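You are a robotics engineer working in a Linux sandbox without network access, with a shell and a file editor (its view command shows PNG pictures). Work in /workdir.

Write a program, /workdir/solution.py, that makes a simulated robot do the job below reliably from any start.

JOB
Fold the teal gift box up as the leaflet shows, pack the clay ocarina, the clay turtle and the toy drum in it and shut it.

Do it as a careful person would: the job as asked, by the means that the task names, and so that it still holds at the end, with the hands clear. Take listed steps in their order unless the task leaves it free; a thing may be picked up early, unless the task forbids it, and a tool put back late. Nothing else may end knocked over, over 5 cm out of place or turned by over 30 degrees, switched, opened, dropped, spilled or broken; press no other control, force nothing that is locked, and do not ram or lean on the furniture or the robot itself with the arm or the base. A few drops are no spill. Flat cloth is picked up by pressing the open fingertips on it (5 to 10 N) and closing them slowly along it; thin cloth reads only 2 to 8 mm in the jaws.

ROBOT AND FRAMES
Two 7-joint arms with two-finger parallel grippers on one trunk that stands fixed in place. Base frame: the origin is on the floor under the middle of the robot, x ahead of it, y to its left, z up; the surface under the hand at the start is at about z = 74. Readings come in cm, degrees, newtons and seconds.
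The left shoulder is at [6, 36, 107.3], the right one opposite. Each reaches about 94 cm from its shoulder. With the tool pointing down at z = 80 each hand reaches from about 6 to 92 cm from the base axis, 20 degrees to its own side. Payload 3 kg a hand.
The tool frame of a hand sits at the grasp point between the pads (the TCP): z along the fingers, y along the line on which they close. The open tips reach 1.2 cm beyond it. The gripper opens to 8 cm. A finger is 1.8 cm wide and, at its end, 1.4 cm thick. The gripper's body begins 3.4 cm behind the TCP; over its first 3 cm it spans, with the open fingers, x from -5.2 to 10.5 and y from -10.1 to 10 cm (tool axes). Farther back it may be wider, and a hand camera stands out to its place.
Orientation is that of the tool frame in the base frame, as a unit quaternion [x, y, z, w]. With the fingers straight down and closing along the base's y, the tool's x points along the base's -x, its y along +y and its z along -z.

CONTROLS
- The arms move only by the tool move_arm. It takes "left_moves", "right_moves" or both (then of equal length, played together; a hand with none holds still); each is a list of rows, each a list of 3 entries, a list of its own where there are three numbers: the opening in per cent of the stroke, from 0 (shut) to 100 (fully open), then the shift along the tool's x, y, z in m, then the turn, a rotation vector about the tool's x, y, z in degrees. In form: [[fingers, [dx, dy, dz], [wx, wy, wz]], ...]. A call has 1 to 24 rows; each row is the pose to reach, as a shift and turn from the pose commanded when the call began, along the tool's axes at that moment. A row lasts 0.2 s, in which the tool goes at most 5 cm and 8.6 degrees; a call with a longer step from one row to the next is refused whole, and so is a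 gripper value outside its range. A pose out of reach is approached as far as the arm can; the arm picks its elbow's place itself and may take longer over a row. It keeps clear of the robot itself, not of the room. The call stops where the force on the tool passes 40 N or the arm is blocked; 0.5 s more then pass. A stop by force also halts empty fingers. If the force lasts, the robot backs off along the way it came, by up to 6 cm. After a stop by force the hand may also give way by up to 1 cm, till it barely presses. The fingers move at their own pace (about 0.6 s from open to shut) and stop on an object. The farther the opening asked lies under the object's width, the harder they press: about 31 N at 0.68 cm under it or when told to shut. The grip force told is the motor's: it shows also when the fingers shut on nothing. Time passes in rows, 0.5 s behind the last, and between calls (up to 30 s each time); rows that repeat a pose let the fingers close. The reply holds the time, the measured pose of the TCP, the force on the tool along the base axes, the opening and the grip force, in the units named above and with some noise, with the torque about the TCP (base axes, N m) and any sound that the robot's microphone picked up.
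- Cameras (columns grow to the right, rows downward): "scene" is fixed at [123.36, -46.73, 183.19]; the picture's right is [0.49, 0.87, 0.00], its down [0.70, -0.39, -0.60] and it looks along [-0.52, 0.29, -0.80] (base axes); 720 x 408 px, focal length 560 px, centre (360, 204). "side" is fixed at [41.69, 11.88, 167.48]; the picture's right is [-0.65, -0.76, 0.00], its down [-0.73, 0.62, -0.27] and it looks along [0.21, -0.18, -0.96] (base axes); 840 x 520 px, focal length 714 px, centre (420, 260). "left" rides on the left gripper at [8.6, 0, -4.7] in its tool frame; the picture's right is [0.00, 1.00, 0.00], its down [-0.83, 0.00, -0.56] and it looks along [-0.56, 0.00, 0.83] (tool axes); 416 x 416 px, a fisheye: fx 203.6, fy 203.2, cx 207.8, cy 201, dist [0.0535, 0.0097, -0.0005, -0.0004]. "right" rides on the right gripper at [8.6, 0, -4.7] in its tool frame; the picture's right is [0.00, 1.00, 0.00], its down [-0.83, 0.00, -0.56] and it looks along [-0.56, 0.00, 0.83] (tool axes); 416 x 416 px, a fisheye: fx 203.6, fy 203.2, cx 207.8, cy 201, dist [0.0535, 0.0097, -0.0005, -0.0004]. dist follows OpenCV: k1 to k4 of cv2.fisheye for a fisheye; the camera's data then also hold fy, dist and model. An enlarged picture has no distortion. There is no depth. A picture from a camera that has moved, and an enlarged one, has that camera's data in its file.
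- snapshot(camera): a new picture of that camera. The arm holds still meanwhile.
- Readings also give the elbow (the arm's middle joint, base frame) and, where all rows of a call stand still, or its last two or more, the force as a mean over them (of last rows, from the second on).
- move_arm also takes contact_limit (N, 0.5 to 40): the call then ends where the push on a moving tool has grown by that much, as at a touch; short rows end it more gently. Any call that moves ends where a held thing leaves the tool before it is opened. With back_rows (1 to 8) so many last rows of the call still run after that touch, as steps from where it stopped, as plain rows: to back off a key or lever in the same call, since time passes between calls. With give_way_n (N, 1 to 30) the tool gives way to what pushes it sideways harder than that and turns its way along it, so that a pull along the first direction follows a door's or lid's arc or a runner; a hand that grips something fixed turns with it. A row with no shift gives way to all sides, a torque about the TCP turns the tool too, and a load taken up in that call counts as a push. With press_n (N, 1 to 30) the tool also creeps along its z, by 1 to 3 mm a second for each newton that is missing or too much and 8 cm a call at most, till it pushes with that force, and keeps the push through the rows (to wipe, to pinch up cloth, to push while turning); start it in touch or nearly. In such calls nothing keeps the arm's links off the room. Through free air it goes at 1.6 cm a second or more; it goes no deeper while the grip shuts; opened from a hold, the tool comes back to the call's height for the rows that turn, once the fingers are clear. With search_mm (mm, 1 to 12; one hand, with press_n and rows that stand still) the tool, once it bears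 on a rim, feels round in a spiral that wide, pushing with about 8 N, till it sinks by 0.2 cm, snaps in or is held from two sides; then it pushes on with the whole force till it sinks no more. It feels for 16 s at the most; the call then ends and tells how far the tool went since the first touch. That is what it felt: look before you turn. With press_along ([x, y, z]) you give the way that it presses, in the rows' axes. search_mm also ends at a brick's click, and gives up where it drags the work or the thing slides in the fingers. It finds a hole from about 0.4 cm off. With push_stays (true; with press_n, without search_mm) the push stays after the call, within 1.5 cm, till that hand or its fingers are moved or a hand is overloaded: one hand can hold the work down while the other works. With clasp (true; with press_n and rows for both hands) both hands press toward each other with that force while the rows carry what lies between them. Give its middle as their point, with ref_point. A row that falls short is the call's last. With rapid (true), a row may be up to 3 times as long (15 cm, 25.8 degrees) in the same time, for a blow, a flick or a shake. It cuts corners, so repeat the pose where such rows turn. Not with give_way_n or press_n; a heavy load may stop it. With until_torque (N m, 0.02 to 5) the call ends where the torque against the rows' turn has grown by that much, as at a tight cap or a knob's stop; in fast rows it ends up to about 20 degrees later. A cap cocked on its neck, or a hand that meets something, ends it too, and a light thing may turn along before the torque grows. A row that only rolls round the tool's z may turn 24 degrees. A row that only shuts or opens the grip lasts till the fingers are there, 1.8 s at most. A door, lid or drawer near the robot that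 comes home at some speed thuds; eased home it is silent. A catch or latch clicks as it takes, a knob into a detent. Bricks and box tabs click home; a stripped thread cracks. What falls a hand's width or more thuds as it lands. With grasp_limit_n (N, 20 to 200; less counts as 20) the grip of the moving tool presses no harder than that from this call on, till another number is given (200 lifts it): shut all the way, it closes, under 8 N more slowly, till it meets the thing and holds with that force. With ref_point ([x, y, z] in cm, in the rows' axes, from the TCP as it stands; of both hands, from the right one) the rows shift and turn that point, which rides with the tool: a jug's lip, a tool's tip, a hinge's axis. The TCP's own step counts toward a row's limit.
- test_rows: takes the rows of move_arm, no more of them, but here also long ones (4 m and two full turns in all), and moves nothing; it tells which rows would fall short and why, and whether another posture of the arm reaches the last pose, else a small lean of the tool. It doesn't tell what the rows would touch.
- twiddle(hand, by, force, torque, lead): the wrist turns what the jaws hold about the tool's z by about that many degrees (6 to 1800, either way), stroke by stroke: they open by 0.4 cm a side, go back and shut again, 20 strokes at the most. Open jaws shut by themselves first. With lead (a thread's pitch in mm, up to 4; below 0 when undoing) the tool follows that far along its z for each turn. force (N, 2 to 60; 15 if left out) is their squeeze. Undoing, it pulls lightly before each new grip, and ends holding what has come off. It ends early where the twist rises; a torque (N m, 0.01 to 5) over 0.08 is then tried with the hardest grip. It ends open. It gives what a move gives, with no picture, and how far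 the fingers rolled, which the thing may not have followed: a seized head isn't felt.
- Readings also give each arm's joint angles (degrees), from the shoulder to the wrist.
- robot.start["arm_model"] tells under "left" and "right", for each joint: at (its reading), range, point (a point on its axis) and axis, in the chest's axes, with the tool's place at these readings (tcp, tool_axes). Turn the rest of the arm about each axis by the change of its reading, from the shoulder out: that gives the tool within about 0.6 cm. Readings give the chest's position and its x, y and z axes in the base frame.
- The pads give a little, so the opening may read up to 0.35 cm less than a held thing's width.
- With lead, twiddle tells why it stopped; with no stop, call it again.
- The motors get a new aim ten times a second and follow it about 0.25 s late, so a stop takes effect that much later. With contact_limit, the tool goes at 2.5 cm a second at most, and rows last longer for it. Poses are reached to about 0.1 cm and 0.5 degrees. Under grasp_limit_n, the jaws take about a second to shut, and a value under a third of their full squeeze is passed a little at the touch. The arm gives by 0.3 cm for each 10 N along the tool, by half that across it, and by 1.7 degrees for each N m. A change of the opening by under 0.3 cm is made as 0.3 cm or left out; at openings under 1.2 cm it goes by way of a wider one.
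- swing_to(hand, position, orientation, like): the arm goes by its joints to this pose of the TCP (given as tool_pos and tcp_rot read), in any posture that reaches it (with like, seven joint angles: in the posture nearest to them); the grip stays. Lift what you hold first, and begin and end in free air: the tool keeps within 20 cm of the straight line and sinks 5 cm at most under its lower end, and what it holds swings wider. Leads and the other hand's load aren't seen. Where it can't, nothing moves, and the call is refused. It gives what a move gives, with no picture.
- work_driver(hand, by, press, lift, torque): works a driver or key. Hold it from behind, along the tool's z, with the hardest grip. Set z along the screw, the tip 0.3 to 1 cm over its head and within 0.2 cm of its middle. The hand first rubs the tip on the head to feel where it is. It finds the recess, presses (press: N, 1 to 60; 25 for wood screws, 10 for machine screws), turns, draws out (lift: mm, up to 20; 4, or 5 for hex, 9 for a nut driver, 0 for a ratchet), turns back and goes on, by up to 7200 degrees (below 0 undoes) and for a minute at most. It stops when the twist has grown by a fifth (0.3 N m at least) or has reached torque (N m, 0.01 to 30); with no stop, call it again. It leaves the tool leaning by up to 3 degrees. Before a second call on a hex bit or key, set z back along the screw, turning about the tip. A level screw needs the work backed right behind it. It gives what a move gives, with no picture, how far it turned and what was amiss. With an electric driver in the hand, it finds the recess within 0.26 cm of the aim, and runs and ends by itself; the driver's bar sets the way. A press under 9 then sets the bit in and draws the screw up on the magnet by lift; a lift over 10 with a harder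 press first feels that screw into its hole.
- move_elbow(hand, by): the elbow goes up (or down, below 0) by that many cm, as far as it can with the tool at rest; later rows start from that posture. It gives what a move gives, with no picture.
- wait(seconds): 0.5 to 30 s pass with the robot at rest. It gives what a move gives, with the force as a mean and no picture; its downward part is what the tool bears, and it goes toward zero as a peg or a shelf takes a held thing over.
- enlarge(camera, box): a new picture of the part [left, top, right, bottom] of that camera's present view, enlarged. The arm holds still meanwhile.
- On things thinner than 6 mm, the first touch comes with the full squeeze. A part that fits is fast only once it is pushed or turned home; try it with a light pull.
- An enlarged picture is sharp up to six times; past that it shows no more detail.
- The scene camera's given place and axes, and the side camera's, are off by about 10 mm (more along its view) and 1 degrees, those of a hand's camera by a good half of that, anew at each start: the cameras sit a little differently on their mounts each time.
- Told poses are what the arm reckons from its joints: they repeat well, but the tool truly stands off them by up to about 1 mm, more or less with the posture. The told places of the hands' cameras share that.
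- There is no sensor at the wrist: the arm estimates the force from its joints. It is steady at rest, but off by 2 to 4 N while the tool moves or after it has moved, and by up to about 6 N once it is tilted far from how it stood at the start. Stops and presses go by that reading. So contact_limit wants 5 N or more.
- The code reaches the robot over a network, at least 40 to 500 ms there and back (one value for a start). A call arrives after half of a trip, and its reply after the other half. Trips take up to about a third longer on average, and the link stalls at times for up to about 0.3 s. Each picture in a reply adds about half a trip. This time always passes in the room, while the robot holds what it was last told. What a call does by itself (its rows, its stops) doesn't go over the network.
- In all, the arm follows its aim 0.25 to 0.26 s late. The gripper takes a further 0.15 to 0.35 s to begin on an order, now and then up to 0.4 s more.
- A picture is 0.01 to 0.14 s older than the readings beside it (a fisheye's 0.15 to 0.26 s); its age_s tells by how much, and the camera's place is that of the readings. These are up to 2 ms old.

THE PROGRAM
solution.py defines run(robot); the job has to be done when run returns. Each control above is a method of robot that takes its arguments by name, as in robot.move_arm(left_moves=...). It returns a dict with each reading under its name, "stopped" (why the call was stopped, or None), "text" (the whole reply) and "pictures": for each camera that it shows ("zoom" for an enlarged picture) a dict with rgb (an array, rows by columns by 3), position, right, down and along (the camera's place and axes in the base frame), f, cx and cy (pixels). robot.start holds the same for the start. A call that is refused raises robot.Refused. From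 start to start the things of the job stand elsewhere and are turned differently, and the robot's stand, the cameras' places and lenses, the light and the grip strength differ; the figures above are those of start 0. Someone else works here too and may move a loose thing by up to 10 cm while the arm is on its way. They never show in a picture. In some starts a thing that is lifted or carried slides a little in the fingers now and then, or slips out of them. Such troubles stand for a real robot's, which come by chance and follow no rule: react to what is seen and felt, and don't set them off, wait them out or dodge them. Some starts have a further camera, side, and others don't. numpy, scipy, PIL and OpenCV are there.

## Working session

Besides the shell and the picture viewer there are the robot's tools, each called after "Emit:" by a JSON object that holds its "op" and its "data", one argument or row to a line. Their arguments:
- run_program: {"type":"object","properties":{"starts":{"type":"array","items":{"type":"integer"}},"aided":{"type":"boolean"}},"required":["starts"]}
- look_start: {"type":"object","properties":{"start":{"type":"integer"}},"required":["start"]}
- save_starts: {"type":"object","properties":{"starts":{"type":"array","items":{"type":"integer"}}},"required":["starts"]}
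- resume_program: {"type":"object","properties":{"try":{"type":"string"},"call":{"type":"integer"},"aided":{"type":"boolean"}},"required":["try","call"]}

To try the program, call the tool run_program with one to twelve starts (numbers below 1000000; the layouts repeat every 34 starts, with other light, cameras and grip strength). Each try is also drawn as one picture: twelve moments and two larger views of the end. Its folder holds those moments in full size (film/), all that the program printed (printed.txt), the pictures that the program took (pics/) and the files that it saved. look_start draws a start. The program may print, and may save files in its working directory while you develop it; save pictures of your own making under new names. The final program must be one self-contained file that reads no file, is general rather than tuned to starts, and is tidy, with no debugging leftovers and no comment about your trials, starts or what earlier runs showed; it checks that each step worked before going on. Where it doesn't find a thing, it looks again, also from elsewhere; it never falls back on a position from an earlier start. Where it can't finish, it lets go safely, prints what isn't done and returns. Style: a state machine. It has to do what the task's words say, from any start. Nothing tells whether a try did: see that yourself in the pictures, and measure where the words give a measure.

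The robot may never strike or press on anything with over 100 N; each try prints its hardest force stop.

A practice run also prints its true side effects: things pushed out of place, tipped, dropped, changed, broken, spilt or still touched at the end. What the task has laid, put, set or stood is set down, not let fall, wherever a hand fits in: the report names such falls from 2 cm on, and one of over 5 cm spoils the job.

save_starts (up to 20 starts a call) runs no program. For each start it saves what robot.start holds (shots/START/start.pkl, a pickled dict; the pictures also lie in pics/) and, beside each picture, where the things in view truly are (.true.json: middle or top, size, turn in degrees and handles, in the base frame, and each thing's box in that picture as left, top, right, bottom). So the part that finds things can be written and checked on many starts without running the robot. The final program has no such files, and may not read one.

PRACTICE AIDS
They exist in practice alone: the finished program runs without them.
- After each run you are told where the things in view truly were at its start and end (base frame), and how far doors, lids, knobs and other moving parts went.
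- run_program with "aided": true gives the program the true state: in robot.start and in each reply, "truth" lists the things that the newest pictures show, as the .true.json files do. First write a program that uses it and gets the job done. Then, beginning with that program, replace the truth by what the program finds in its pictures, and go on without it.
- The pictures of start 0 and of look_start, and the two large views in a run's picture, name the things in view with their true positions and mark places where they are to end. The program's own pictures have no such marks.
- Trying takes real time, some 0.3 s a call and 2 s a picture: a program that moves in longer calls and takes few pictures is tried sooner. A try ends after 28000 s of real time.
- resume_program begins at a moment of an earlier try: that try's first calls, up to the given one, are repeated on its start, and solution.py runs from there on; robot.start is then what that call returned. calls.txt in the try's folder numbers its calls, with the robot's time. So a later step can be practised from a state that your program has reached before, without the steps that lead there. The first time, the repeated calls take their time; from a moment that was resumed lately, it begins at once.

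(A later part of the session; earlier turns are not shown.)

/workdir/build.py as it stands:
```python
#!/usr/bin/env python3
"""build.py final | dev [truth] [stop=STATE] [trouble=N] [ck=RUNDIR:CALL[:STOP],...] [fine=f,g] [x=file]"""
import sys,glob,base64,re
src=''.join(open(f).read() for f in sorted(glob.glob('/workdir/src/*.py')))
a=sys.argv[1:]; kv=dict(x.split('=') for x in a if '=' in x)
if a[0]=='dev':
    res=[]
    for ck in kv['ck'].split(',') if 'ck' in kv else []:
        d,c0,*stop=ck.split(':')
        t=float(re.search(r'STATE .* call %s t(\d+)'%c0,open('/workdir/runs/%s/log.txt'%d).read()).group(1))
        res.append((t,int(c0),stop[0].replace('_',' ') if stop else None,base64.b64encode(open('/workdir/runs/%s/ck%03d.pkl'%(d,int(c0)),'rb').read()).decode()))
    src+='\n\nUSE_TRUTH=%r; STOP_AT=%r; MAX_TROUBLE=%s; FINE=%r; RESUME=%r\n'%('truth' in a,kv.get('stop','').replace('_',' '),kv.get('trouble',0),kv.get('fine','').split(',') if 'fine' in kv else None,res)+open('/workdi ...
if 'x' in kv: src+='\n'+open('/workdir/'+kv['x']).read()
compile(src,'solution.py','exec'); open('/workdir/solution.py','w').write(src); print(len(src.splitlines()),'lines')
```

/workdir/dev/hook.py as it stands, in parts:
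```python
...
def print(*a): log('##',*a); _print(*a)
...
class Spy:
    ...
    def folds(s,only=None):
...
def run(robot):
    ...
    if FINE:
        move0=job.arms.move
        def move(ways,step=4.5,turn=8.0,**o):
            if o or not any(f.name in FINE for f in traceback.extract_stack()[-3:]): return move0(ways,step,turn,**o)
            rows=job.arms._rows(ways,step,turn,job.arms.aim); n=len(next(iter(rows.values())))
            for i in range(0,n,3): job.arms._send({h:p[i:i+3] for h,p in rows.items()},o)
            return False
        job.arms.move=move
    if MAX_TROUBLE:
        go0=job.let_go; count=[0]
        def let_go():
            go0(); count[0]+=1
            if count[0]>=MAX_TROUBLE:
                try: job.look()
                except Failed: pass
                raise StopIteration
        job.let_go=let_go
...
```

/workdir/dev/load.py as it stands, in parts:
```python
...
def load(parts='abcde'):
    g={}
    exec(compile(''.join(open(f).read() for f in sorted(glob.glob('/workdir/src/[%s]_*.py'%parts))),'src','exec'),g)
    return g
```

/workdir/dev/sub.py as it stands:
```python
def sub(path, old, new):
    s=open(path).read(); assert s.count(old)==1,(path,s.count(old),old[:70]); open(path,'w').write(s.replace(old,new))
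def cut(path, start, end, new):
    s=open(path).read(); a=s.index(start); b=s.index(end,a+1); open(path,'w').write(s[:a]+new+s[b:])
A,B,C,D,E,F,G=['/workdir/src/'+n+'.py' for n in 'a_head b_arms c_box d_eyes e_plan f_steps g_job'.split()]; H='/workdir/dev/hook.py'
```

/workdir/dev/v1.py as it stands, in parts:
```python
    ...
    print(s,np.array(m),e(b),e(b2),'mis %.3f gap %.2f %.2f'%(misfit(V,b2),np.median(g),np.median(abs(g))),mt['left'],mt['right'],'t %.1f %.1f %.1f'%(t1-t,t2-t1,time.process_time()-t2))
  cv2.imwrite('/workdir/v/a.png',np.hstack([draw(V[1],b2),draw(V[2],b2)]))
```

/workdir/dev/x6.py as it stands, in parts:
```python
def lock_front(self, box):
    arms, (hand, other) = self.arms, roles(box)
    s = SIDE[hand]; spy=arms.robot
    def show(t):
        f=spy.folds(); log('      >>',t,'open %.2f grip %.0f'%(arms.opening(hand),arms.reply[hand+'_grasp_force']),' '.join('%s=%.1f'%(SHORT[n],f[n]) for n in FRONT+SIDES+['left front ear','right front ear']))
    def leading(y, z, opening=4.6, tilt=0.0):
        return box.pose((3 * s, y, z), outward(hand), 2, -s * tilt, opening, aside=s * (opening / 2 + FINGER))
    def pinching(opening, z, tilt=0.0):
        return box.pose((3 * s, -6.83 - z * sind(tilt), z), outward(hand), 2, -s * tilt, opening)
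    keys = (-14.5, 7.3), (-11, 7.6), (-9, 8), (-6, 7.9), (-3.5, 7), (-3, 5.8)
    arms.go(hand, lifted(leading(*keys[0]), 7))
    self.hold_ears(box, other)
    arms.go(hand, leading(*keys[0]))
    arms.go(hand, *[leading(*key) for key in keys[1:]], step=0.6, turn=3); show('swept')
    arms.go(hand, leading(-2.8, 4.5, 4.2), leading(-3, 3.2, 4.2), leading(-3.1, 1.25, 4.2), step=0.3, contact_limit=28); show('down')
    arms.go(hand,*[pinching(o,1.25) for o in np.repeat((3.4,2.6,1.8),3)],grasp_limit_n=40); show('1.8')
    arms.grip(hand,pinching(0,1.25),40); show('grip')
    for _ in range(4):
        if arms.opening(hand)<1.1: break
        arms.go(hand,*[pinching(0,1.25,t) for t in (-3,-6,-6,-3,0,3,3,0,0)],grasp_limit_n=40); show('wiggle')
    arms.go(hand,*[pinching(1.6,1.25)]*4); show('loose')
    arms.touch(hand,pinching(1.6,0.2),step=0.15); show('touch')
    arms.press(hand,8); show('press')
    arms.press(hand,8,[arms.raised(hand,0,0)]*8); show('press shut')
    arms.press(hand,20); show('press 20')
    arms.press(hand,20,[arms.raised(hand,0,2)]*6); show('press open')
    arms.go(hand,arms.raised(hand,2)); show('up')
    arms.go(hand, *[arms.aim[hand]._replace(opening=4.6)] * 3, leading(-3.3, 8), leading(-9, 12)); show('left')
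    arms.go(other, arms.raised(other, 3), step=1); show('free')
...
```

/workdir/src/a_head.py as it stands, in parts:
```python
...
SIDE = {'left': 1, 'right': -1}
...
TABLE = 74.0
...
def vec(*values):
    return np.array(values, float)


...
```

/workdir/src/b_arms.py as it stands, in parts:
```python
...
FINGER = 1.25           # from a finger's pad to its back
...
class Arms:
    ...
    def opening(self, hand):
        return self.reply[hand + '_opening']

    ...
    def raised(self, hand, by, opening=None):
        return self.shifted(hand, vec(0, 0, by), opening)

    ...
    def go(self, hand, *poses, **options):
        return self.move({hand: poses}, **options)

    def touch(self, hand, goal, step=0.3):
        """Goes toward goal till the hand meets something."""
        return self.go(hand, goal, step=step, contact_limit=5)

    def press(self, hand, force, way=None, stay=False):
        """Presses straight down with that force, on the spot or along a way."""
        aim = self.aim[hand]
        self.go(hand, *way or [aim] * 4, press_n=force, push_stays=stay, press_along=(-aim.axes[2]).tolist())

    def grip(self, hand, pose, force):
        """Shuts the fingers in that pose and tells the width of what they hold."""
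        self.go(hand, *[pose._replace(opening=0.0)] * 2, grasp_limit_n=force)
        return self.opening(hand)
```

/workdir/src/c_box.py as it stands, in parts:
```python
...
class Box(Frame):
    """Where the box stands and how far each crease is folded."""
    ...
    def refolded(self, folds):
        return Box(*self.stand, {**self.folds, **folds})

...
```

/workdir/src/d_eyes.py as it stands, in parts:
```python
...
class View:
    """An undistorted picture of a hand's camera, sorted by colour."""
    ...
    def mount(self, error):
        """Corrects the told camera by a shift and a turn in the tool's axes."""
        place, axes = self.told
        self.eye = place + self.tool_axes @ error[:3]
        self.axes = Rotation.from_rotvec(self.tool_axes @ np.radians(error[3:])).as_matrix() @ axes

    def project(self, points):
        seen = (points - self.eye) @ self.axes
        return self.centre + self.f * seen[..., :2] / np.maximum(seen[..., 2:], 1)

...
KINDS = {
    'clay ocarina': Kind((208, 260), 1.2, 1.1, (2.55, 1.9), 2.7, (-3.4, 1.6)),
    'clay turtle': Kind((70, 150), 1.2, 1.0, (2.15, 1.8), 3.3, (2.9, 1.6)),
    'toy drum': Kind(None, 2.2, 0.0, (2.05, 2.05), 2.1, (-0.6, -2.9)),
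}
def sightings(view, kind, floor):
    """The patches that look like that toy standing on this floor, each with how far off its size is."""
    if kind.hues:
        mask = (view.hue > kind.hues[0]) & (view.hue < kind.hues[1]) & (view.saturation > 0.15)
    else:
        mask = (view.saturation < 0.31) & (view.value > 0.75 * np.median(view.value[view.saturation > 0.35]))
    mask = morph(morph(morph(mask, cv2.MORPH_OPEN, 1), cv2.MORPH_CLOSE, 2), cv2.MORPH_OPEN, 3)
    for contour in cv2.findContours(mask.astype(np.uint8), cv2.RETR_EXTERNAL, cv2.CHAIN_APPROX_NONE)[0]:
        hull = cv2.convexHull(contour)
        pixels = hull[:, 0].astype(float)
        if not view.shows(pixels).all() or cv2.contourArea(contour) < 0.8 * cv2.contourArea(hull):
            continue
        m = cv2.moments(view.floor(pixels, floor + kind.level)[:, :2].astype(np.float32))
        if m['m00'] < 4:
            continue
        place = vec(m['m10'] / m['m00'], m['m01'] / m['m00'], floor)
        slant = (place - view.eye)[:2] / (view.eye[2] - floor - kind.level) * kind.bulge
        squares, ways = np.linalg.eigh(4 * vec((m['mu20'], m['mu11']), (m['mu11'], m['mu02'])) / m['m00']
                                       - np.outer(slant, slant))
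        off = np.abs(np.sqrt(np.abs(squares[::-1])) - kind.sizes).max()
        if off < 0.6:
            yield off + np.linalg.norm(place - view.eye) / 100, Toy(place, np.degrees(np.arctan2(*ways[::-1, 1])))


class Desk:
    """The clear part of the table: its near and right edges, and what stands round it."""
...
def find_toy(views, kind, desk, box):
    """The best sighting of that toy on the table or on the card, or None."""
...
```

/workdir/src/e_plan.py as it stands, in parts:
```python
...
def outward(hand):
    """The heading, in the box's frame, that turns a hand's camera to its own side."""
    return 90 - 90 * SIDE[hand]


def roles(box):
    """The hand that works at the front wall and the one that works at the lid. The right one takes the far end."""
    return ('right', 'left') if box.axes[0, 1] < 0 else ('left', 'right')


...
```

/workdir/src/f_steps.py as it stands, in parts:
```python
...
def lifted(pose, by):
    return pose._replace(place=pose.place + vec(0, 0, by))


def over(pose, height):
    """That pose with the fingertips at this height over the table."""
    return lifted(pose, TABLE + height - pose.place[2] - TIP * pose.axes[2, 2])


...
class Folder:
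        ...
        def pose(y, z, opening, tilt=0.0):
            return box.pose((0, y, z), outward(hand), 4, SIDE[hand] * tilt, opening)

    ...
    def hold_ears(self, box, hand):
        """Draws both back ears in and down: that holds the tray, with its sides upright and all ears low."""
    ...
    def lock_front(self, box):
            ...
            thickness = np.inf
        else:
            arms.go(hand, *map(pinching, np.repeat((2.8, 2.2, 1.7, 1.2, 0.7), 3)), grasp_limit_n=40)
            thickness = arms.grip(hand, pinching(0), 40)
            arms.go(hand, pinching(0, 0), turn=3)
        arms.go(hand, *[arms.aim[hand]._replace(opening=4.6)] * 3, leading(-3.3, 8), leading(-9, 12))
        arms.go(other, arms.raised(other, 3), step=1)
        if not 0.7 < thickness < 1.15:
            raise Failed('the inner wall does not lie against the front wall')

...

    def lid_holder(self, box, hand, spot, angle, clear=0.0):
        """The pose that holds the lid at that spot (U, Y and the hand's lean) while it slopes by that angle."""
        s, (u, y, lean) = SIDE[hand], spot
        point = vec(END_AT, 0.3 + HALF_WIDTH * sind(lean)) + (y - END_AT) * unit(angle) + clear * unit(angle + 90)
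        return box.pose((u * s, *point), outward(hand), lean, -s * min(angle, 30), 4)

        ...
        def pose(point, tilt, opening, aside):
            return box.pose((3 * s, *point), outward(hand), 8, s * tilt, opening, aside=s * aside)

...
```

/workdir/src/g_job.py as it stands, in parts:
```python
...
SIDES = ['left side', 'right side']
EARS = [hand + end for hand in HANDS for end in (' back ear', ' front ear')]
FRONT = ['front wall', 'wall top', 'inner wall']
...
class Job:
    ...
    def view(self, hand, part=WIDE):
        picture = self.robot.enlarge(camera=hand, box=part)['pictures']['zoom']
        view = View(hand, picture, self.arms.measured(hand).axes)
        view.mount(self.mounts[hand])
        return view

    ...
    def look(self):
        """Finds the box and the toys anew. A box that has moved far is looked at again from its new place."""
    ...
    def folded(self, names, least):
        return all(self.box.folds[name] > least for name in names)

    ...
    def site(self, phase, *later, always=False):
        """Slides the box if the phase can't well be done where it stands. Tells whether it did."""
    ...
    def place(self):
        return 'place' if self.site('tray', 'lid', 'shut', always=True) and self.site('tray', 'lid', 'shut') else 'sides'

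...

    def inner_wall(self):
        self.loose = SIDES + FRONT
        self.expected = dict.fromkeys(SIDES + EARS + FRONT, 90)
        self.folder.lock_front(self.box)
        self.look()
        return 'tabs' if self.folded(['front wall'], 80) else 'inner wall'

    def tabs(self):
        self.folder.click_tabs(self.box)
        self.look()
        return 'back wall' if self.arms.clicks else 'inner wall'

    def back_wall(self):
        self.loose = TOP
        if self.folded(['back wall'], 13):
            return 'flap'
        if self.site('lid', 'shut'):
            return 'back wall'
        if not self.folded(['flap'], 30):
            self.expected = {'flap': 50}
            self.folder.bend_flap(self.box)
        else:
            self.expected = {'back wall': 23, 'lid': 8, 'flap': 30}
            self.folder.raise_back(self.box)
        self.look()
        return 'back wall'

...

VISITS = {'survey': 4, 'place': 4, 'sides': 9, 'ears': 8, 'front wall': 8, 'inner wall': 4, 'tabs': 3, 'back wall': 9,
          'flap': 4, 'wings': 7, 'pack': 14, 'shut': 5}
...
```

Emit:
{"op": "resume_program", "data": {
  "try": "043_start60",
  "call": 160,
  "aided": true
}}

```text
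start 60: the program ran to its end; ended at 412 s after 26 calls; force stops 0; side effects: none; picture: runs/050_start60/film.png
truly, at the start (base frame, cm): teal gift box middle [69.2, -2.0, 74.1], turned 93.0 degrees; clay ocarina middle [89.9, 13.2, 75.1], turned 107.0 degrees; teal gift box inside top [69.0, -2.0, 74.3], turned 93.0 degrees; clay turtle middle [64.6, 16.7, 75.1], turned 131.0 degrees; toy drum middle [56.0, 17.5, 75.1], turned -102.0 degrees; leaflet middle [65.0, 32.3, 87.3], turned 0.0 degrees; teal gift box left back ear middle [60.0, -12.7, 74.1], turned to 0.0 degrees (shut 90.0, open 0.0); teal gift box left lid wing middle [50.4, -12.0, 74.1], turned to 0.0 degrees (shut 90.0, open 0.0); teal gift box left side middle [69.7, -12.2, 74.1], turned to -0.0 degrees (shut 90.0, open 0.0); teal gift box right lid wing middle [49.5, 6.2, 74.1], turned to 0.0 degrees (shut 90.0, open 0.0); teal gift box back wall middle [59.5, -2.5, 74.1], turned to -0.0 degrees (shut 90.0, open 0.0); teal gift box lid middle [50.3, -2.9, 74.1], turned to 0.0 degrees (shut 90.0, open 0.0); teal gift box right back ear middle [59.0, 7.7, 74.1], turned to 0.0 degrees (shut 90.0, open 0.0); teal gift box left front ear middle [79.4, -11.7, 74.1], turned to -0.0 degrees (shut 90.0, open 0.0); teal gift box lid flap middle [41.5, -3.3, 74.1], turned to 0.0 degrees (shut 90.0, open 0.0); teal gift box right side middle [68.7, 8.2, 74.1], turned to -0.0 degrees (shut 90.0, open 0.0)
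truly, at the end (base frame, cm): teal gift box middle [57.3, -12.6, 74.2], turned 90.0 degrees; clay ocarina middle [89.9, 13.2, 75.1], turned 107.0 degrees; teal gift box inside top [57.1, -12.6, 74.3], turned 90.0 degrees; clay turtle middle [64.6, 16.7, 75.1], turned 131.0 degrees; toy drum middle [56.0, 17.5, 75.1], turned -102.0 degrees; teal gift box right back ear middle [50.2, -7.8, 76.6], turned to 84.0 degrees (shut 90.0, open 0.0); teal gift box left back ear middle [50.2, -17.3, 76.6], turned to 85.0 degrees (shut 90.0, open 0.0); teal gift box right side middle [57.3, -5.0, 76.7], turned to 91.3 degrees (shut 90.0, open 0.0); teal gift box left side middle [57.2, -20.2, 76.7], turned to 91.5 degrees (shut 90.0, open 0.0); teal gift box right lid wing middle [38.1, -3.3, 74.2], turned to 0.4 degrees (shut 90.0, open 0.0); teal gift box left lid wing middle [38.0, -21.6, 74.2], turned to 0.0 degrees (shut 90.0, open 0.0); teal gift box back wall middle [47.5, -12.5, 74.2], turned to 0.1 degrees (shut 90.0, open 0.0); teal gift box lid middle [38.3, -12.5, 74.1], turned to -0.1 degrees (shut 90.0, open 0.0); teal gift box wall top middle [64.1, -12.7, 79.3], turned to 90.0 degrees (shut 90.0, open 0.0); teal gift box right front ear middle [64.2, -8.0, 76.6], turned to 89.6 degrees (shut 90.0, open 0.0); teal gift box left front ear middle [64.1, -17.3, 76.6], turned to 89.6 degrees (shut 90.0, open 0.0)
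truly, parts that move: teal gift box left back ear turns from 90 (shut) to 0 (open) degrees: 0 at the start, 0 to 88.3 on the way, 85 at the end; teal gift box left lid wing turns from 90 (shut) to 0 (open) degrees: 0 at the start, 0 to 0 on the way, 0 at the end; teal gift box left side turns from 90 (shut) to 0 (open) degrees: -0 at the start, -0 to 92 on the way, 91.5 at the end; teal gift box right lid wing turns from 90 (shut) to 0 (open) degrees: 0 at the start, 0 to 0.4 on the way, 0.4 at the end; teal gift box back wall turns from 90 (shut) to 0 (open) degrees: -0 at the start, -0 to 0.8 on the way, 0.1 at the end; teal gift box lid turns from 90 (shut) to 0 (open) degrees: 0 at the start, -0.1 to 0 on the way, -0.1 at the end; teal gift box right back ear turns from 90 (shut) to 0 (open) degrees: 0 at the start, 0 to 87.8 on the way, 84 at the end; teal gift box left front ear turns from 90 (shut) to 0 (open) degrees: -0 at the start, -0 to 89.7 on the way, 89.6 at the end
The box is folded, packed and shut.
```

```bash
cd /workdir; cut -c1-170 runs/050_start60/log.txt | sed -n '9,60p'
```

```text
      >> swept open 4.54 grip 0 fw=90.0 wt=70.6 iw=13.8 ls=92.0 rs=92.0 lfe=89.6 rfe=89.6
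  168 t379 lock_front/send  R(-3.00 -6.32 1.34|-1 3 3|4.3) box 0.4 -0.1 t0 iw=52 wt=98
      >> down open 4.28 grip 0 fw=89.9 wt=97.6 iw=51.5 ls=91.5 rs=91.5 lfe=89.6 rfe=89.6
  169 t382 lock_front/send  R(-2.95 -6.73 1.36|3 3 0|2.3) box 0.4 -0.5 t0 lbe=82 rbe=81 iw=70 wt=92
      >> 1.8 open 2.26 grip 18 fw=89.3 wt=91.7 iw=69.5 ls=91.5 rs=91.5 lfe=89.6 rfe=89.6
  170 t383 grip/send  R(-2.95 -6.74 1.37|3 3 0|2.2) box 0.4 -0.5 t0 
      >> grip open 2.24 grip 17 fw=89.2 wt=90.9 iw=70.7 ls=91.5 rs=91.5 lfe=89.6 rfe=89.6
  171 t386 lock_front/send  R(-3.11 -7.14 1.51|-0 -7 3|1.2) box 0.3 -0.5 t0 iw=105 wt=70
      >> wiggle open 1.24 grip 15 fw=90.0 wt=70.1 iw=104.9 ls=91.5 rs=91.6 lfe=89.6 rfe=89.6
  172 t389 lock_front/send  R(-3.06 -6.98 1.39|-1 -3 0|0.9) box 0.3 -0.1 t0 lbe=86 rbe=86 iw=108 wt=73
      >> wiggle open 0.92 grip 21 fw=90.1 wt=72.7 iw=107.5 ls=91.5 rs=91.6 lfe=89.7 rfe=89.7
  173 t391 lock_front/send  R(-2.99 -6.82 1.27|-3 -0 0|1.6) box 0.3 -0.1 t0 iw=105
      >> loose open 1.64 grip 0 fw=90.0 wt=73.6 iw=105.2 ls=91.5 rs=91.6 lfe=89.6 rfe=89.6
  174 t392 touch/send*  R(-3.00 -6.78 0.91|-3 1 -1|1.6) box 0.3 -0.1 t0 iw=102 wt=77
      >> touch open 1.64 grip 0 fw=89.6 wt=77.2 iw=101.8 ls=91.5 rs=91.6 lfe=89.6 rfe=89.6
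  175 t394 press/send  R(-3.01 -6.83 0.86|-5 6 9|1.6) box 0.3 -0.1 t0 iw=98 wt=81 heard: click, click
      >> press open 1.64 grip 0 fw=89.5 wt=81.1 iw=98.0 ls=91.5 rs=91.5 lfe=89.6 rfe=89.6
  176 t397 press/send  R(-2.98 -6.92 0.87|-2 4 9|0.9) box 0.3 0.0 t0 
      >> press shut open 0.94 grip 21 fw=89.9 wt=81.5 iw=99.0 ls=91.5 rs=91.5 lfe=89.6 rfe=89.6
  177 t398 press/send  R(-2.98 -6.93 0.86|-4 9 19|0.9) box 0.3 0.0 t0 
      >> press 20 open 0.94 grip 21 fw=89.9 wt=81.8 iw=98.7 ls=91.5 rs=91.5 lfe=89.6 rfe=89.6
  178 t400 press/send  R(-2.97 -6.97 0.77|-4 10 20|2.0) box 0.3 -0.1 t0 iw=90 wt=90
      >> press open open 2.04 grip 0 fw=89.4 wt=89.5 iw=89.7 ls=91.5 rs=91.5 lfe=89.6 rfe=89.6
  179 t401 lock_front/send  R(-2.96 -6.79 1.62|-1 1 -3|2.0) box 0.3 -0.1 t0 
     resync right 1.16 0.0
      >> up open 2.04 grip 0 fw=89.4 wt=90.0 iw=89.2 ls=91.5 rs=91.5 lfe=89.6 rfe=89.6
  180 t404 lock_front/send  R(-3.08 -12.56 12.00|0 2 -3|4.6) box 0.3 -0.1 t0 
      >> left open 4.64 grip 0 fw=89.4 wt=90.0 iw=89.2 ls=91.5 rs=91.5 lfe=89.6 rfe=89.6
  181 t405 lock_front/send  L(-0.06 7.20 6.71|-3 1 -1|5.0) box 0.4 -0.1 t0 lbe=84 rbe=85
     resync left 1.01 0.0
      >> free open 4.64 grip 0 fw=89.4 wt=90.0 iw=89.2 ls=91.3 rs=91.5 lfe=89.6 rfe=89.6
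  182 t407 rise/send  L(2.34 7.18 15.99|1 2 1|5.0) R(-5.39 -12.61 21.27|0 4 -0|4.6) box 0.4 -0.1 t0 
  183 t410 views_from/send  L(15.02 11.36 28.02|-3 -1 0|7.8) R(-15.16 11.34 27.98|0 1 -2|8.0) box 0.4 -0.1 t0 
  184 t411 swing right [8.5, -22.0, 2.7, 147.8, 1.5, 54.4, -79.4] [-3.9, -22.7, 15.0, 147.6, 7.2, 54.8, -83.8] 
LOOK 186 (57.3 -12.5 89.7) mis 0.031 cpu 0.3 err -0.12 -0.02 -0.3 ls=93/91 rs=91/92 fw=90/89 wt=92/90 iw=90/89
TOYS oca?(25.8 -32.0)e0.5 tur(28.7 -7.3)e0.5 dru(28.6 -7.2)e8.8
## The box is folded, packed and shut.
END t411 lbe=84 rbe=85 rs=92 ls=91 rw=0 lw=0 lfe=90 rfe=90 bw=0 iw=89 l=-0 wt=90 fw=89
```

```bash
cd /workdir && PYTHONPATH=dev python3 - <<'EOF'
from sub import *
cut(F,"    def lock_front(","    def lid_holder(",'''    def tuck_front(self, box):
        """Sweeps the inner wall over the ears and down into the tray, and fastens it there."""
        arms, (hand, other) = self.arms, roles(box)
        s = SIDE[hand]

        def leading(y, z, opening=4.6, tilt=0.0):
            """The back of the finger that faces the lid is there; the hand tilts toward the front."""
            return box.pose((3 * s, y, z), outward(hand), 2, -s * tilt, opening, aside=s * (opening / 2 + FINGER))

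        if box.folds['wall top'] + box.folds['inner wall'] < 70:
            keys = (-14.5, 7.3), (-11, 7.6), (-9, 8), (-6, 7.9), (-3.5, 7), (-3, 5.8)
        else:
            keys = (-6, 7.2, 8, 25), (1, 7.6, 8, 25), (-2, 6.2, 4.8, 15)
        arms.go(hand, lifted(leading(*keys[0]), 7))
        self.hold_ears(box, other)
        arms.go(hand, leading(*keys[0]))
        arms.go(hand, *[leading(*key) for key in keys[1:]], step=0.6, turn=3)
        if not arms.go(hand, leading(-2.8, 4.5, 4.2), leading(-3.1, 1.25, 4.2), step=0.3, contact_limit=28):
            self.seat_tabs(box)
        arms.go(hand, *[arms.aim[hand]._replace(opening=4.6)] * 3, leading(-3.3, 8), leading(-9, 12))
        arms.go(other, arms.raised(other, 3), step=1)

    def straddling(self, box, opening, tilt=0.0):
        hand = roles(box)[0]
        return box.pose((3 * SIDE[hand], -6.83, 1.25), outward(hand), 2, SIDE[hand] * tilt, opening)

    def seat_tabs(self, box):
        """Pinches the inner wall to the front wall, rocking it over the base, and presses its tabs home by the palm."""
        arms, hand = self.arms, roles(box)[0]
        arms.go(hand, *[self.straddling(box, opening) for opening in np.repeat((3.4, 2.6, 1.8), 3)], grasp_limit_n=40)
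        arms.grip(hand, self.straddling(box, 0), 40)
        for _ in range(5):
            if arms.opening(hand) > 1.1:
                arms.go(hand, *[self.straddling(box, 0, tilt) for tilt in (3, 6, 6, 3, 0, -3, -3, 0, 0)], grasp_limit_n=40)
        if 0.7 < arms.opening(hand) <= 1.1:
            arms.go(hand, *[self.straddling(box, 1.6)] * 4)
            arms.touch(hand, lifted(self.straddling(box, 1.6), -1), step=0.15)
            arms.press(hand, 9)
            if not arms.clicks:
                arms.press(hand, 9, [arms.raised(hand, 0, 0.0)] * 8)
            arms.press(hand, 18, [arms.raised(hand, 0, 2.0)] * 6)
            arms.go(hand, arms.raised(hand, 2))

    def reseat_tabs(self, box):
        hand, astride = roles(box)[0], self.straddling(box, 4.2)
        self.arms.go(hand, over(astride, 14), over(astride, 6))
        self.arms.go(hand, astride, step=0.5, contact_limit=10)
        self.seat_tabs(box)
        self.arms.go(hand, *[self.arms.raised(hand, 0, 4.2)] * 3, over(astride, 12))

''')
cut(G,"    def inner_wall(","    def back_wall(",'''    def inner_wall(self):
        self.loose = SIDES + FRONT
        if self.folded(['front wall'], 80):
            return 'tabs'
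        if not self.site('tray', 'lid', 'shut'):
            self.expected, self.arms.clicks = TRAY, 0
            self.folder.tuck_front(self.box)
            self.look()
        return 'inner wall'

    def tabs(self):
        """The wall may stand wedged though its tabs are not in their slots: only their click tells."""
        if not self.folded(['front wall'], 80):
            return 'inner wall'
        if self.arms.clicks:
            self.box = self.box.refolded(TRAY)
            return 'back wall'
        self.expected = {'front wall': 52, 'wall top': 54, 'inner wall': 55}
        self.folder.reseat_tabs(self.box)
        self.look()
        return 'tabs'

''')
sub(G,"TOP = [","TRAY = dict.fromkeys(SIDES + EARS + FRONT, 90)\nTOP = [")
sub(G,"'inner wall': 4, 'tabs': 3,","'inner wall': 8, 'tabs': 6,")
sub(F,"'the inner wall does not lie against the front wall'","") if "does not lie against" in open(F).read() else None
sub(H,"if MAX_TROUBLE:","if MAX_TROUBLE:")
EOF
./build.py dev trouble=2 ck=043_start60:177:back_wall,041_start47:128,041_start36:201,049_start60:187; grep -n "STATE" runs/049_start60/log.txt runs/041_start36/log.txt | tail -12
cat > dev/v9.py <<'EOF'
from v1 import *
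d=pickle.load(open(sys.argv[1],'rb'))
V=[]
for r in d['views']:
    v=View(r['hand'],r['picture'],r['axes']); v.mount(r['mount']); V.append(v)
ims=[]
for v in V:
    im=v.rgb[...,::-1].clip(0,255).astype(np.uint8).copy()
    for n,k in KINDS.items():
        for c,t in sightings(v,k,TABLE):
            p=v.project(t.place+vec(0,0,k.level)); cv2.putText(im,n[-4:]+'%.2f'%c,tuple(p.astype(int)),0,0.5,(0,0,255),1); print(v.hand,n,'%.2f'%c,t.place,d['truth'].get(n,{}).get('centre'))
    ims.append(im)
cv2.imwrite('/workdir/v/a.png',np.hstack(ims))
EOF
cd dev && python3 v9.py ../runs/050_start60/look186.pkl
```

```text
1609 lines
runs/041_start36/log.txt:85:STATE sides call 75 t156
runs/041_start36/log.txt:86:STATE ears call 75 t156
runs/041_start36/log.txt:103:STATE ears call 91 t200
runs/041_start36/log.txt:120:STATE ears call 107 t244
runs/041_start36/log.txt:121:STATE front wall call 107 t244
runs/041_start36/log.txt:136:STATE front wall call 119 t268
runs/041_start36/log.txt:159:STATE front wall call 137 t309
runs/041_start36/log.txt:178:STATE front wall call 151 t345
runs/041_start36/log.txt:179:STATE inner wall call 151 t345
runs/041_start36/log.txt:199:STATE inner wall call 168 t389
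runs/041_start36/log.txt:220:STATE tabs call 188 t439
runs/041_start36/log.txt:236:STATE back wall call 201 t463
left clay turtle 0.43 [64.79 16.2  74.  ] [64.6, 16.7, 75.1]
left toy drum 0.84 [64.65 16.06 74.  ] [56.0, 17.5, 75.1]
```

View /workdir/v/a.png

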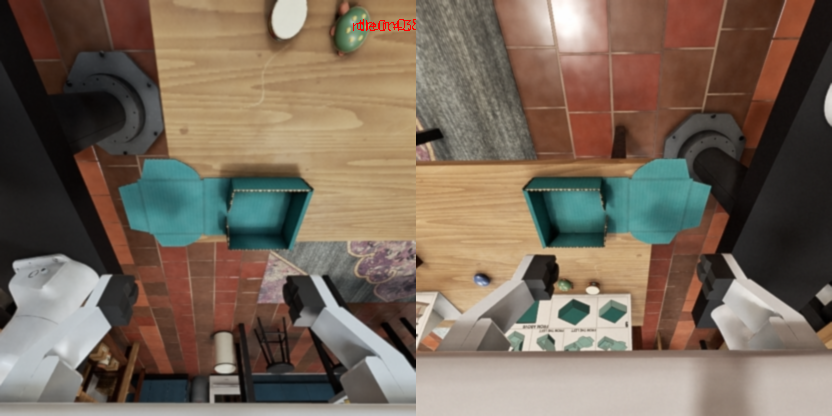

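```bash
cd /workdir && PYTHONPATH=dev python3 - <<'EOF'
from sub import *
sub(D,'''    if kind.hues:
        mask = (view.hue > kind.hues[0]) & (view.hue < kind.hues[1]) & (view.saturation > 0.15)
    else:
        mask = (view.saturation < 0.31) & (view.value > 0.75 * np.median(view.value[view.saturation > 0.35]))
''','''    def coloured(hues):
        return (view.hue > hues[0]) & (view.hue < hues[1]) & (view.saturation > 0.15)

    if kind.hues:
        mask = coloured(kind.hues)
    else:
        mask = (view.saturation < 0.31) & (view.value > 0.75 * np.median(view.value[view.saturation > 0.35]))
        mask &= ~np.any([coloured(other.hues) for other in KINDS.values() if other.hues], axis=0)
''')
EOF
cat > dev/v10.py <<'EOF'
# all saved looks: toy sightings against the truth
from v1 import *
import glob,os
bad=0;n=0;miss=Counter();seen=Counter()
for run in sorted(glob.glob('/workdir/runs/'+sys.argv[1])):
    cks=sorted(glob.glob(run+'/ck*.pkl'))
    if not cks: continue
    desk=Desk.__new__(Desk); desk.__dict__.update(pickle.load(open(cks[0],'rb'))['desk'])
    for f in sorted(glob.glob(run+'/look*.pkl')):
        d=pickle.load(open(f,'rb')); V=[]
        for r in d['views']:
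            v=View(r['hand'],r['picture'],r['axes']); v.mount(r['mount']); V.append(v)
        for name,k in KINDS.items():
            t=find_toy(V,k,desk,Box(*d['stand']))
            if not t: miss[name]+=1; continue
            seen[name]+=1
            if name in d['truth']:
                e=np.linalg.norm(t.place[:2]-d['truth'][name]['centre'][:2])
                if e>1: print(f[14:],name,'%.1f'%e)
print(seen,miss)
EOF
cd dev && python3 v10.py '0[345]*'; cd .. && ./build.py dev trouble=2 ck=043_start60:177:back_wall,041_start47:128,041_start36:201,049_start60:187
```

```text
Counter({'clay turtle': 103, 'toy drum': 86, 'clay ocarina': 51}) Counter({'clay ocarina': 64, 'toy drum': 29, 'clay turtle': 12})
1613 lines
```

Emit:
{"op": "resume_program", "data": {
  "try": "041_start36",
  "call": 201,
  "aided": true
}}

```text
start 36: the program ran to its end; ended at 736 s after 125 calls; force stops 1, the hardest at 40 N; side effects: none; picture: runs/051_start36/film.png
truly, at the start (base frame, cm): teal gift box middle [59.5, -3.9, 74.1], turned 91.0 degrees; clay ocarina middle [64.4, 14.5, 75.1], turned -19.0 degrees; teal gift box inside top [59.3, -3.9, 74.3], turned 91.0 degrees; clay turtle middle [65.9, 21.5, 75.1], turned 170.0 degrees; toy drum middle [43.8, 14.4, 75.1], turned 152.0 degrees; leaflet middle [59.8, 38.0, 87.3], turned 5.0 degrees; teal gift box left side middle [59.7, -14.1, 74.1], turned to -0.0 degrees (shut 90.0, open 0.0); teal gift box left front ear middle [69.5, -13.9, 74.1], turned to -0.0 degrees (shut 90.0, open 0.0); teal gift box front wall middle [69.2, -3.7, 74.1], turned to -0.0 degrees (shut 90.0, open 0.0); teal gift box wall top middle [72.1, -3.6, 74.1], turned to -0.0 degrees (shut 90.0, open 0.0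); teal gift box left back ear middle [50.0, -14.4, 74.1], turned to 0.0 degrees (shut 90.0, open 0.0); teal gift box back wall middle [49.7, -4.2, 74.1], turned to -0.0 degrees (shut 90.0, open 0.0); teal gift box inner wall middle [74.9, -3.5, 74.1], turned to 0.0 degrees (shut 90.0, open 0.0); teal gift box right side middle [59.2, 6.3, 74.1], turned to -0.0 degrees (shut 90.0, open 0.0); teal gift box right front ear middle [68.9, 6.5, 74.1], turned to -0.0 degrees (shut 90.0, open 0.0); teal gift box right back ear middle [49.5, 6.0, 74.1], turned to 0.0 degrees (shut 90.0, open 0.0)
truly, at the end (base frame, cm): teal gift box middle [60.4, -3.0, 74.1], turned 79.0 degrees; clay ocarina middle [64.4, 14.5, 75.1], turned -19.0 degrees; teal gift box inside top [60.2, -3.0, 74.3], turned 79.0 degrees; clay turtle middle [65.9, 21.5, 75.1], turned 170.0 degrees; toy drum middle [43.8, 14.4, 75.1], turned 152.0 degrees; teal gift box right lid wing middle [43.8, 7.4, 79.1], turned to 92.4 degrees (shut 90.0, open 0.0); teal gift box left lid wing middle [41.0, -6.9, 79.1], turned to 81.4 degrees (shut 90.0, open 0.0); teal gift box right back ear middle [54.3, 3.1, 76.8], turned to 83.1 degrees (shut 90.0, open 0.0); teal gift box lid flap middle [35.0, 1.8, 80.9], turned to 48.0 degrees (shut 90.0, open 0.0); teal gift box left side middle [59.0, -10.5, 76.7], turned to 91.1 degrees (shut 90.0, open 0.0); teal gift box left back ear middle [52.5, -6.4, 76.6], turned to 84.3 degrees (shut 90.0, open 0.0); teal gift box lid middle [42.2, 0.5, 77.2], turned to 3.5 degrees (shut 90.0, open 0.0); teal gift box right side middle [61.8, 4.6, 76.7], turned to 88.8 degrees (shut 90.0, open 0.0); teal gift box back wall middle [50.9, -1.2, 74.7], turned to 12.9 degrees (shut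 90.0, open 0.0); teal gift box wall top middle [67.1, -4.3, 79.3], turned to 82.8 degrees (shut 90.0, open 0.0); leaflet middle [59.8, 38.0, 87.3], turned 5.0 degrees
truly, parts that move: teal gift box left side turns from 90 (shut) to 0 (open) degrees: -0 at the start, -0 to 91.4 on the way, 91.1 at the end; teal gift box left front ear turns from 90 (shut) to 0 (open) degrees: -0 at the start, -0 to -0 on the way, -0 at the end; teal gift box front wall turns from 90 (shut) to 0 (open) degrees: -0 at the start, -0 to 89.5 on the way, 89.5 at the end; teal gift box wall top turns from 90 (shut) to 0 (open) degrees: -0 at the start, -0 to 82.8 on the way, 82.8 at the end; teal gift box left back ear turns from 90 (shut) to 0 (open) degrees: 0 at the start, 0 to 89.1 on the way, 84.3 at the end; teal gift box back wall turns from 90 (shut) to 0 (open) degrees: -0 at the start, -1.7 to 81.8 on the way, 12.9 at the end; teal gift box inner wall turns from 90 (shut) to 0 (open) degrees: 0 at the start, 0 to 96.4 on the way, 96.4 at the end; teal gift box right side turns from 90 (shut) to 0 (open) degrees: -0 at the start, -0 to 88.8 on the way, 88.8 at the end
Trouble with flap: stopped in row 5 (right hand): the force on the tool passed its limit at 40 N (the readings are from after the stop); the commanded pose is now the measured one
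Trouble with wings: stopped in row 4 (left hand): the arm was blocked (hand on something outside); the commanded pose is now the measured one
```

```bash
cd /workdir; cut -c1-190 runs/051_start36/log.txt | grep -v -E "views_from|rise/|swing|TOYS"
```

```text
STATE back wall call 201 t464
  202 t466 stand_aside/send  L(40.14 4.64 35.05|-0 1 -0|8.0) 
  203 t471 slide/send  R(-7.63 -0.09 3.14|1 -0 0|3.5) 
  204 t473 grip/send  R(-7.62 -0.07 3.18|1 -0 -0|0.3) 
  205 t476 slide/send  R(-6.18 -6.41 3.18|1 1 1|0.3) box 1.4 -6.4 t0 
  206 t478 slide/send  R(-6.20 -6.40 3.21|1 1 1|3.0) box 1.4 -6.4 t0 
LOOK 210 (59.5 -2.5 90.2) mis 0.032 cpu 0.1 err 0.02 0.02 0.2 bw=-0/-0 l=0/0 f=-1/0 lw=-1/0 rw=1/0
STATE back wall call 210 t483
  211 t488 hold_lid/send  R(-5.25 16.49 1.67|2 -1 5|4.0) box 0.0 0.0 t1 
  212 t489 hold/send  R(-5.23 16.72 1.41|2 1 -2|4.0) 
  213 t490 touch/send*  R(-5.18 16.72 0.55|2 1 1|4.0) 
  214 t492 press/send  R(-5.18 16.71 0.50|0 5 23|4.0) 
  215 t496 bend_flap/send  L(4.65 32.55 4.42|1 -0 0|0.0) 
     resync left 0.26 0.0
  216 t497 lift_edge/send  L(4.35 32.14 1.64|-0 -0 1|0.0) 
  217 t499 touch/send  L(4.40 31.98 0.18|-1 -0 -0|0.0) 
  218 t501 touch/send*  L(4.36 31.14 0.17|-0 1 -0|0.0) 
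  219 t502 lift_edge/send  L(4.38 30.98 0.18|-0 8 4|0.0) 
  220 t506 lift_edge/send  L(4.42 29.46 2.79|0 0 0|0.0) f=6
  221 t508 lift_edge/send  L(4.33 32.14 2.01|-1 -0 0|0.0) 
  222 t509 push_over/send  L(4.40 30.86 0.26|-1 3 1|0.0) 
  223 t513 push_over/send  L(4.34 26.50 3.07|-1 4 3|0.0) box -0.6 -0.6 t0 f=85
  224 t515 push_over/send  L(4.39 29.47 1.79|-1 0 0|0.0) box -0.6 -0.6 t0 f=41
  225 t516 push_over/send  L(4.39 29.47 5.84|0 0 -1|0.0) box -0.6 -0.6 t0 
  226 t518 bend_flap/send  L(13.42 32.55 13.95|1 0 -0|0.0) box -0.6 -0.6 t0 
  227 t520 release_lid/send  R(-5.30 15.59 8.90|1 -1 -2|4.0) box -0.5 -1.0 t0 
     resync right 0.95 0.0
LOOK 232 (60.5 -3.0 89.0) mis 0.032 cpu 0.2 err -0.02 0.01 0.0 bw=-0/-0 l=0/0 f=41/41 lw=-1/0 rw=1/0
STATE back wall call 232 t525
  233 t530 hold_front/send  R(-10.63 -6.94 16.06|1 1 -1|7.9) 
  234 t532 hold/send  R(-10.61 -7.06 6.30|2 1 -1|7.9) 
  235 t534 touch/send*  R(-10.56 -7.10 5.39|2 1 0|7.9) 
  236 t535 press/send  R(-10.53 -7.23 5.28|0 1 14|7.9) box 0.1 -0.1 t2 
  237 t541 raise_back/send  L(3.07 26.22 1.71|-0 1 -0|4.5) box 0.1 -0.1 t2 f=48
  238 t544 raise_back/send  L(3.10 25.74 1.65|1 2 1|1.0) box 0.1 -0.2 t1 f=75
  239 t545 grip/send  L(3.03 25.48 1.69|-0 -2 1|0.3) box 0.1 -0.1 t1 f=88
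  240 t551 raise_back/send  L(3.09 18.17 16.17|-1 3 0|0.3) box 0.2 -0.1 t3 bw=34 l=21 f=45
  241 t556 raise_back/send  L(3.01 4.89 19.84|2 2 3|0.3) box 0.1 -0.1 t1 lbe=89 rbe=89 bw=82 l=18 f=2
  242 t560 raise_back/send  L(3.02 22.55 11.40|-0 -1 1|0.3) box 0.2 -0.1 t2 lbe=84 rbe=84 bw=25 l=7 f=66
  243 t561 raise_back/send  L(3.07 23.40 18.34|-0 0 1|7.0) box 0.2 -0.1 t1 f=30
     resync right 1.00 0.0
LOOK 247 (60.5 -2.9 88.8) mis 0.031 cpu 0.2 err 0.04 0.01 -0.2 bw=25/26 l=6/6 f=31/30 lw=0/0 rw=1/0
STATE back wall call 247 t566
STATE flap call 247 t566
  248 t572 hold_lid/send  R(-5.30 16.42 1.79|1 -2 9|4.0) box 0.1 1.5 t9 bw=14
  249 t573 hold/send  R(-5.24 16.73 1.40|0 -0 3|4.0) box 0.2 1.7 t15 bw=16
  250 t574 touch/send*  R(-5.19 16.61 1.36|2 -0 2|4.0) box 0.2 1.7 t15 
  251 t576 press/send  R(-5.31 16.20 0.87|2 -4 19|4.0) box 0.2 1.6 t12 bw=12 l=1
  252 t580 bend_flap/send  L(4.41 32.66 4.52|1 -1 1|0.0) box 0.2 1.6 t10 
  253 t582 push_over/send  L(4.45 30.86 0.39|0 5 3|0.0) box 0.2 1.6 t10 f=-0
  254 t586 push_over/send  L(4.46 26.31 3.07|0 1 0|0.0) box 0.2 1.6 t10 f=17
  255 t588 push_over/send  L(4.45 29.36 1.88|1 0 1|0.0) box 0.2 1.6 t10 
  256 t589 push_over/send  L(4.49 29.44 5.87|-0 1 -0|0.0) box 0.2 1.6 t10 
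  257 t591 bend_flap/send  L(13.39 32.48 14.00|0 0 0|0.0) box 0.2 1.6 t10 
  258 t593 release_lid/send*  R(-5.22 16.00 1.93|1 1 -1|4.0) box 0.3 2.0 t1 l=2 stopped in row 5 (right hand): the force on the tool passed its limit at 40 N (the readings are from after the
## Trouble with flap: stopped in row 5 (right hand): the force on the tool passed its limit at 40 N (the readings are from after the stop); the commanded pose is now the measured one
  259 t594 let_go/send  L(13.41 32.51 16.04|0 1 1|0.0) R(-5.16 16.00 3.98|2 2 -2|4.0) box 0.3 2.0 t0 
LOOK 264 (58.6 -2.6 90.8) mis 0.027 cpu 0.2 err 0.04 0.07 0.8 bw=9/10 l=4/3 f=16/17 lw=-1/0 rw=0/0
STATE flap call 264 t600
  265 t606 hold_lid/send  R(-5.20 16.55 1.78|-0 -2 9|4.0) box 0.0 0.2 t12 bw=13
  266 t606 hold/send  R(-5.15 16.86 1.35|1 0 -0|4.0) box 0.0 0.2 t12 
  267 t608 touch/send*  R(-5.14 16.85 1.18|2 0 -0|4.0) box 0.0 0.2 t11 
  268 t609 press/send  R(-5.14 16.53 0.65|1 3 19|4.0) box 0.0 0.1 t11 l=-0
  269 t613 bend_flap/send  L(4.46 32.66 4.64|0 0 1|0.0) box 0.0 0.1 t11 
  270 t615 push_over/send  L(4.47 30.87 0.39|-0 2 0|0.0) box 0.0 0.1 t10 
  271 t619 push_over/send  L(4.47 26.50 3.19|2 2 1|0.0) box 0.0 0.1 t10 f=97
     resync left 0.25 0.0
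  272 t621 push_over/send  L(4.43 29.29 1.84|0 0 1|0.0) box 0.0 0.1 t10 f=51
  273 t622 push_over/send  L(4.47 29.28 5.85|0 1 0|0.0) box 0.0 0.1 t10 f=48
  274 t625 bend_flap/send  L(13.30 32.36 13.95|0 -1 -0|0.0) box 0.0 0.1 t10 
  275 t627 release_lid/send  R(-5.26 13.04 10.22|2 -1 -2|4.0) box -0.1 -0.9 t0 l=3
     resync right 1.35 3.2
     resync left 0.27 0.0
LOOK 280 (59.5 -2.7 90.0) mis 0.026 cpu 0.2 err 0.05 -0.02 -0.0 bw=11/11 l=3/3 f=49/48 lw=-1/0 rw=1/0
STATE flap call 280 t634
STATE wings call 280 t634
  281 t639 hold_lid/send  R(-4.69 18.94 1.37|2 0 -1|4.0) box 0.0 0.1 t8 
  282 t640 hold/send  R(-4.68 18.99 1.11|0 0 -1|4.0) box 0.0 0.2 t10 
  283 t642 touch/send*  R(-4.73 18.98 0.40|1 -1 0|4.0) box 0.0 0.2 t13 
  284 t644 press/send  R(-4.73 18.98 0.35|-4 5 24|4.0) box 0.0 0.2 t13 
  285 t647 fold_wing/send  L(14.90 20.30 3.93|-0 1 2|0.0) box 0.0 0.2 t13 
  286 t650 fold_wing/send  L(15.01 20.25 3.99|0 -0 -1|0.0) box 0.0 0.2 t13 
  287 t651 lift_edge/send  L(13.88 20.33 1.51|1 0 1|0.0) box 0.0 0.2 t13 
  288 t653 touch/send  L(13.61 20.31 0.08|1 0 2|0.0) box 0.0 0.2 t13 
  289 t656 touch/send*  L(12.91 20.27 0.12|2 -1 1|0.0) box 0.0 0.2 t13 
  290 t656 lift_edge/send  L(12.83 20.27 0.08|12 1 6|0.0) box 0.0 0.2 t13 
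  291 t660 lift_edge/send  L(11.60 20.25 2.72|7 3 3|0.0) box 0.0 0.2 t13 lw=44
  292 t662 lift_edge/send  L(13.82 20.19 1.95|-0 -1 2|0.0) box 0.0 0.2 t13 lw=18
  293 t666 push_over/send  L(12.21 20.23 0.28|0 -1 1|0.0) box 0.0 0.2 t13 
  294 t671 push_over/send  L(5.67 20.21 2.16|2 1 4|0.0) box 0.0 0.2 t13 lw=141
  295 t672 push_over/send  L(5.52 20.22 1.95|2 -0 3|0.0) box 0.0 0.2 t13 lw=146
  296 t676 push_over/send  L(4.97 20.17 0.65|1 1 5|0.0) box 0.0 0.2 t13 lw=171
  297 t678 push_over/send  L(9.58 20.26 3.03|0 -0 0|0.0) box 0.0 0.2 t13 lw=92
  298 t679 push_over/send  L(9.65 20.29 6.96|-0 -1 0|0.0) box 0.0 0.2 t13 
  299 t682 fold_wing/send  L(17.93 13.94 15.92|0 -0 0|0.0) box 0.0 0.2 t13 
  300 t684 release_lid/send  R(-4.81 15.18 11.35|1 0 -1|4.0) 
     resync right 0.89 0.0
LOOK 305 (59.6 -2.7 90.2) mis 0.034 cpu 0.3 err -0.01 0.06 0.2 bw=11/11 l=4/3 f=49/48 lw=94/92 rw=2/0
STATE wings call 305 t689
  306 t695 hold_lid/send  L(4.73 18.98 1.45|-0 0 1|4.0) box -0.0 0.2 t8 
  307 t696 hold/send  L(4.75 18.99 1.14|-0 -0 1|4.0) box -0.0 0.2 t10 
  308 t698 touch/send*  L(4.70 19.02 0.37|-0 -1 2|4.0) box 0.1 0.3 t14 
  309 t699 press/send  L(4.70 19.00 0.32|4 5 24|4.0) box 0.1 0.3 t14 
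  310 t702 fold_wing/send  R(-14.78 20.21 3.80|1 -0 0|0.0) box 0.1 0.3 t14 
  311 t706 fold_wing/send  R(-14.85 20.20 3.98|1 -0 -1|0.0) box -0.0 0.3 t14 
  312 t707 lift_edge/send  R(-13.75 20.24 1.38|1 1 0|0.0) box -0.0 0.3 t14 
  313 t709 touch/send  R(-13.54 20.18 -0.01|-1 1 0|0.0) box -0.0 0.3 t14 
  314 t711 touch/send*  R(-12.67 20.18 0.04|-1 1 -1|0.0) box -0.0 0.3 t14 
  315 t712 lift_edge/send  R(-12.62 20.19 0.03|-8 0 1|0.0) box -0.0 0.3 t14 
  316 t716 lift_edge/send  R(-11.36 20.22 2.72|-7 1 2|0.0) box -0.0 0.3 t14 rw=44
  317 t718 lift_edge/send  R(-13.59 20.24 1.93|1 -1 0|0.0) box -0.0 0.3 t14 rw=18
  318 t721 push_over/send  R(-12.05 20.21 0.28|-1 -1 -1|0.0) box -0.0 0.3 t14 
  319 t727 push_over/send  R(-5.43 20.20 2.09|-2 1 3|0.0) box -0.0 0.3 t14 rw=142
  320 t728 push_over/send  R(-5.27 20.23 1.87|0 2 3|0.0) box -0.0 0.3 t14 rw=147
  321 t729 push_over/send*  R(-5.20 20.18 1.76|-0 -0 2|0.0) box -0.0 0.3 t14 rw=150 stopped in row 4 (left hand): the arm was blocked (hand on something outside); the commanded pose is now t
## Trouble with wings: stopped in row 4 (left hand): the arm was blocked (hand on something outside); the commanded pose is now the measured one
  322 t731 let_go/send  L(4.71 18.99 1.46|-1 -1 1|4.0) R(-5.17 20.18 3.63|1 -0 -1|0.0) box -0.3 -0.6 t10 rw=85
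     resync left 0.86 0.0
LOOK 326 (60.4 -3.0 79.4) mis 0.038 cpu 0.2 err 0.03 0.02 0.4 bw=13/13 l=4/4 f=49/48 lw=96/92 rw=81/81
STOPPED
END t735 lbe=83 rbe=84 ls=89 rs=91 lw=92 rw=81 bw=13 l=4 wt=83 iw=96 fw=90 f=48
```

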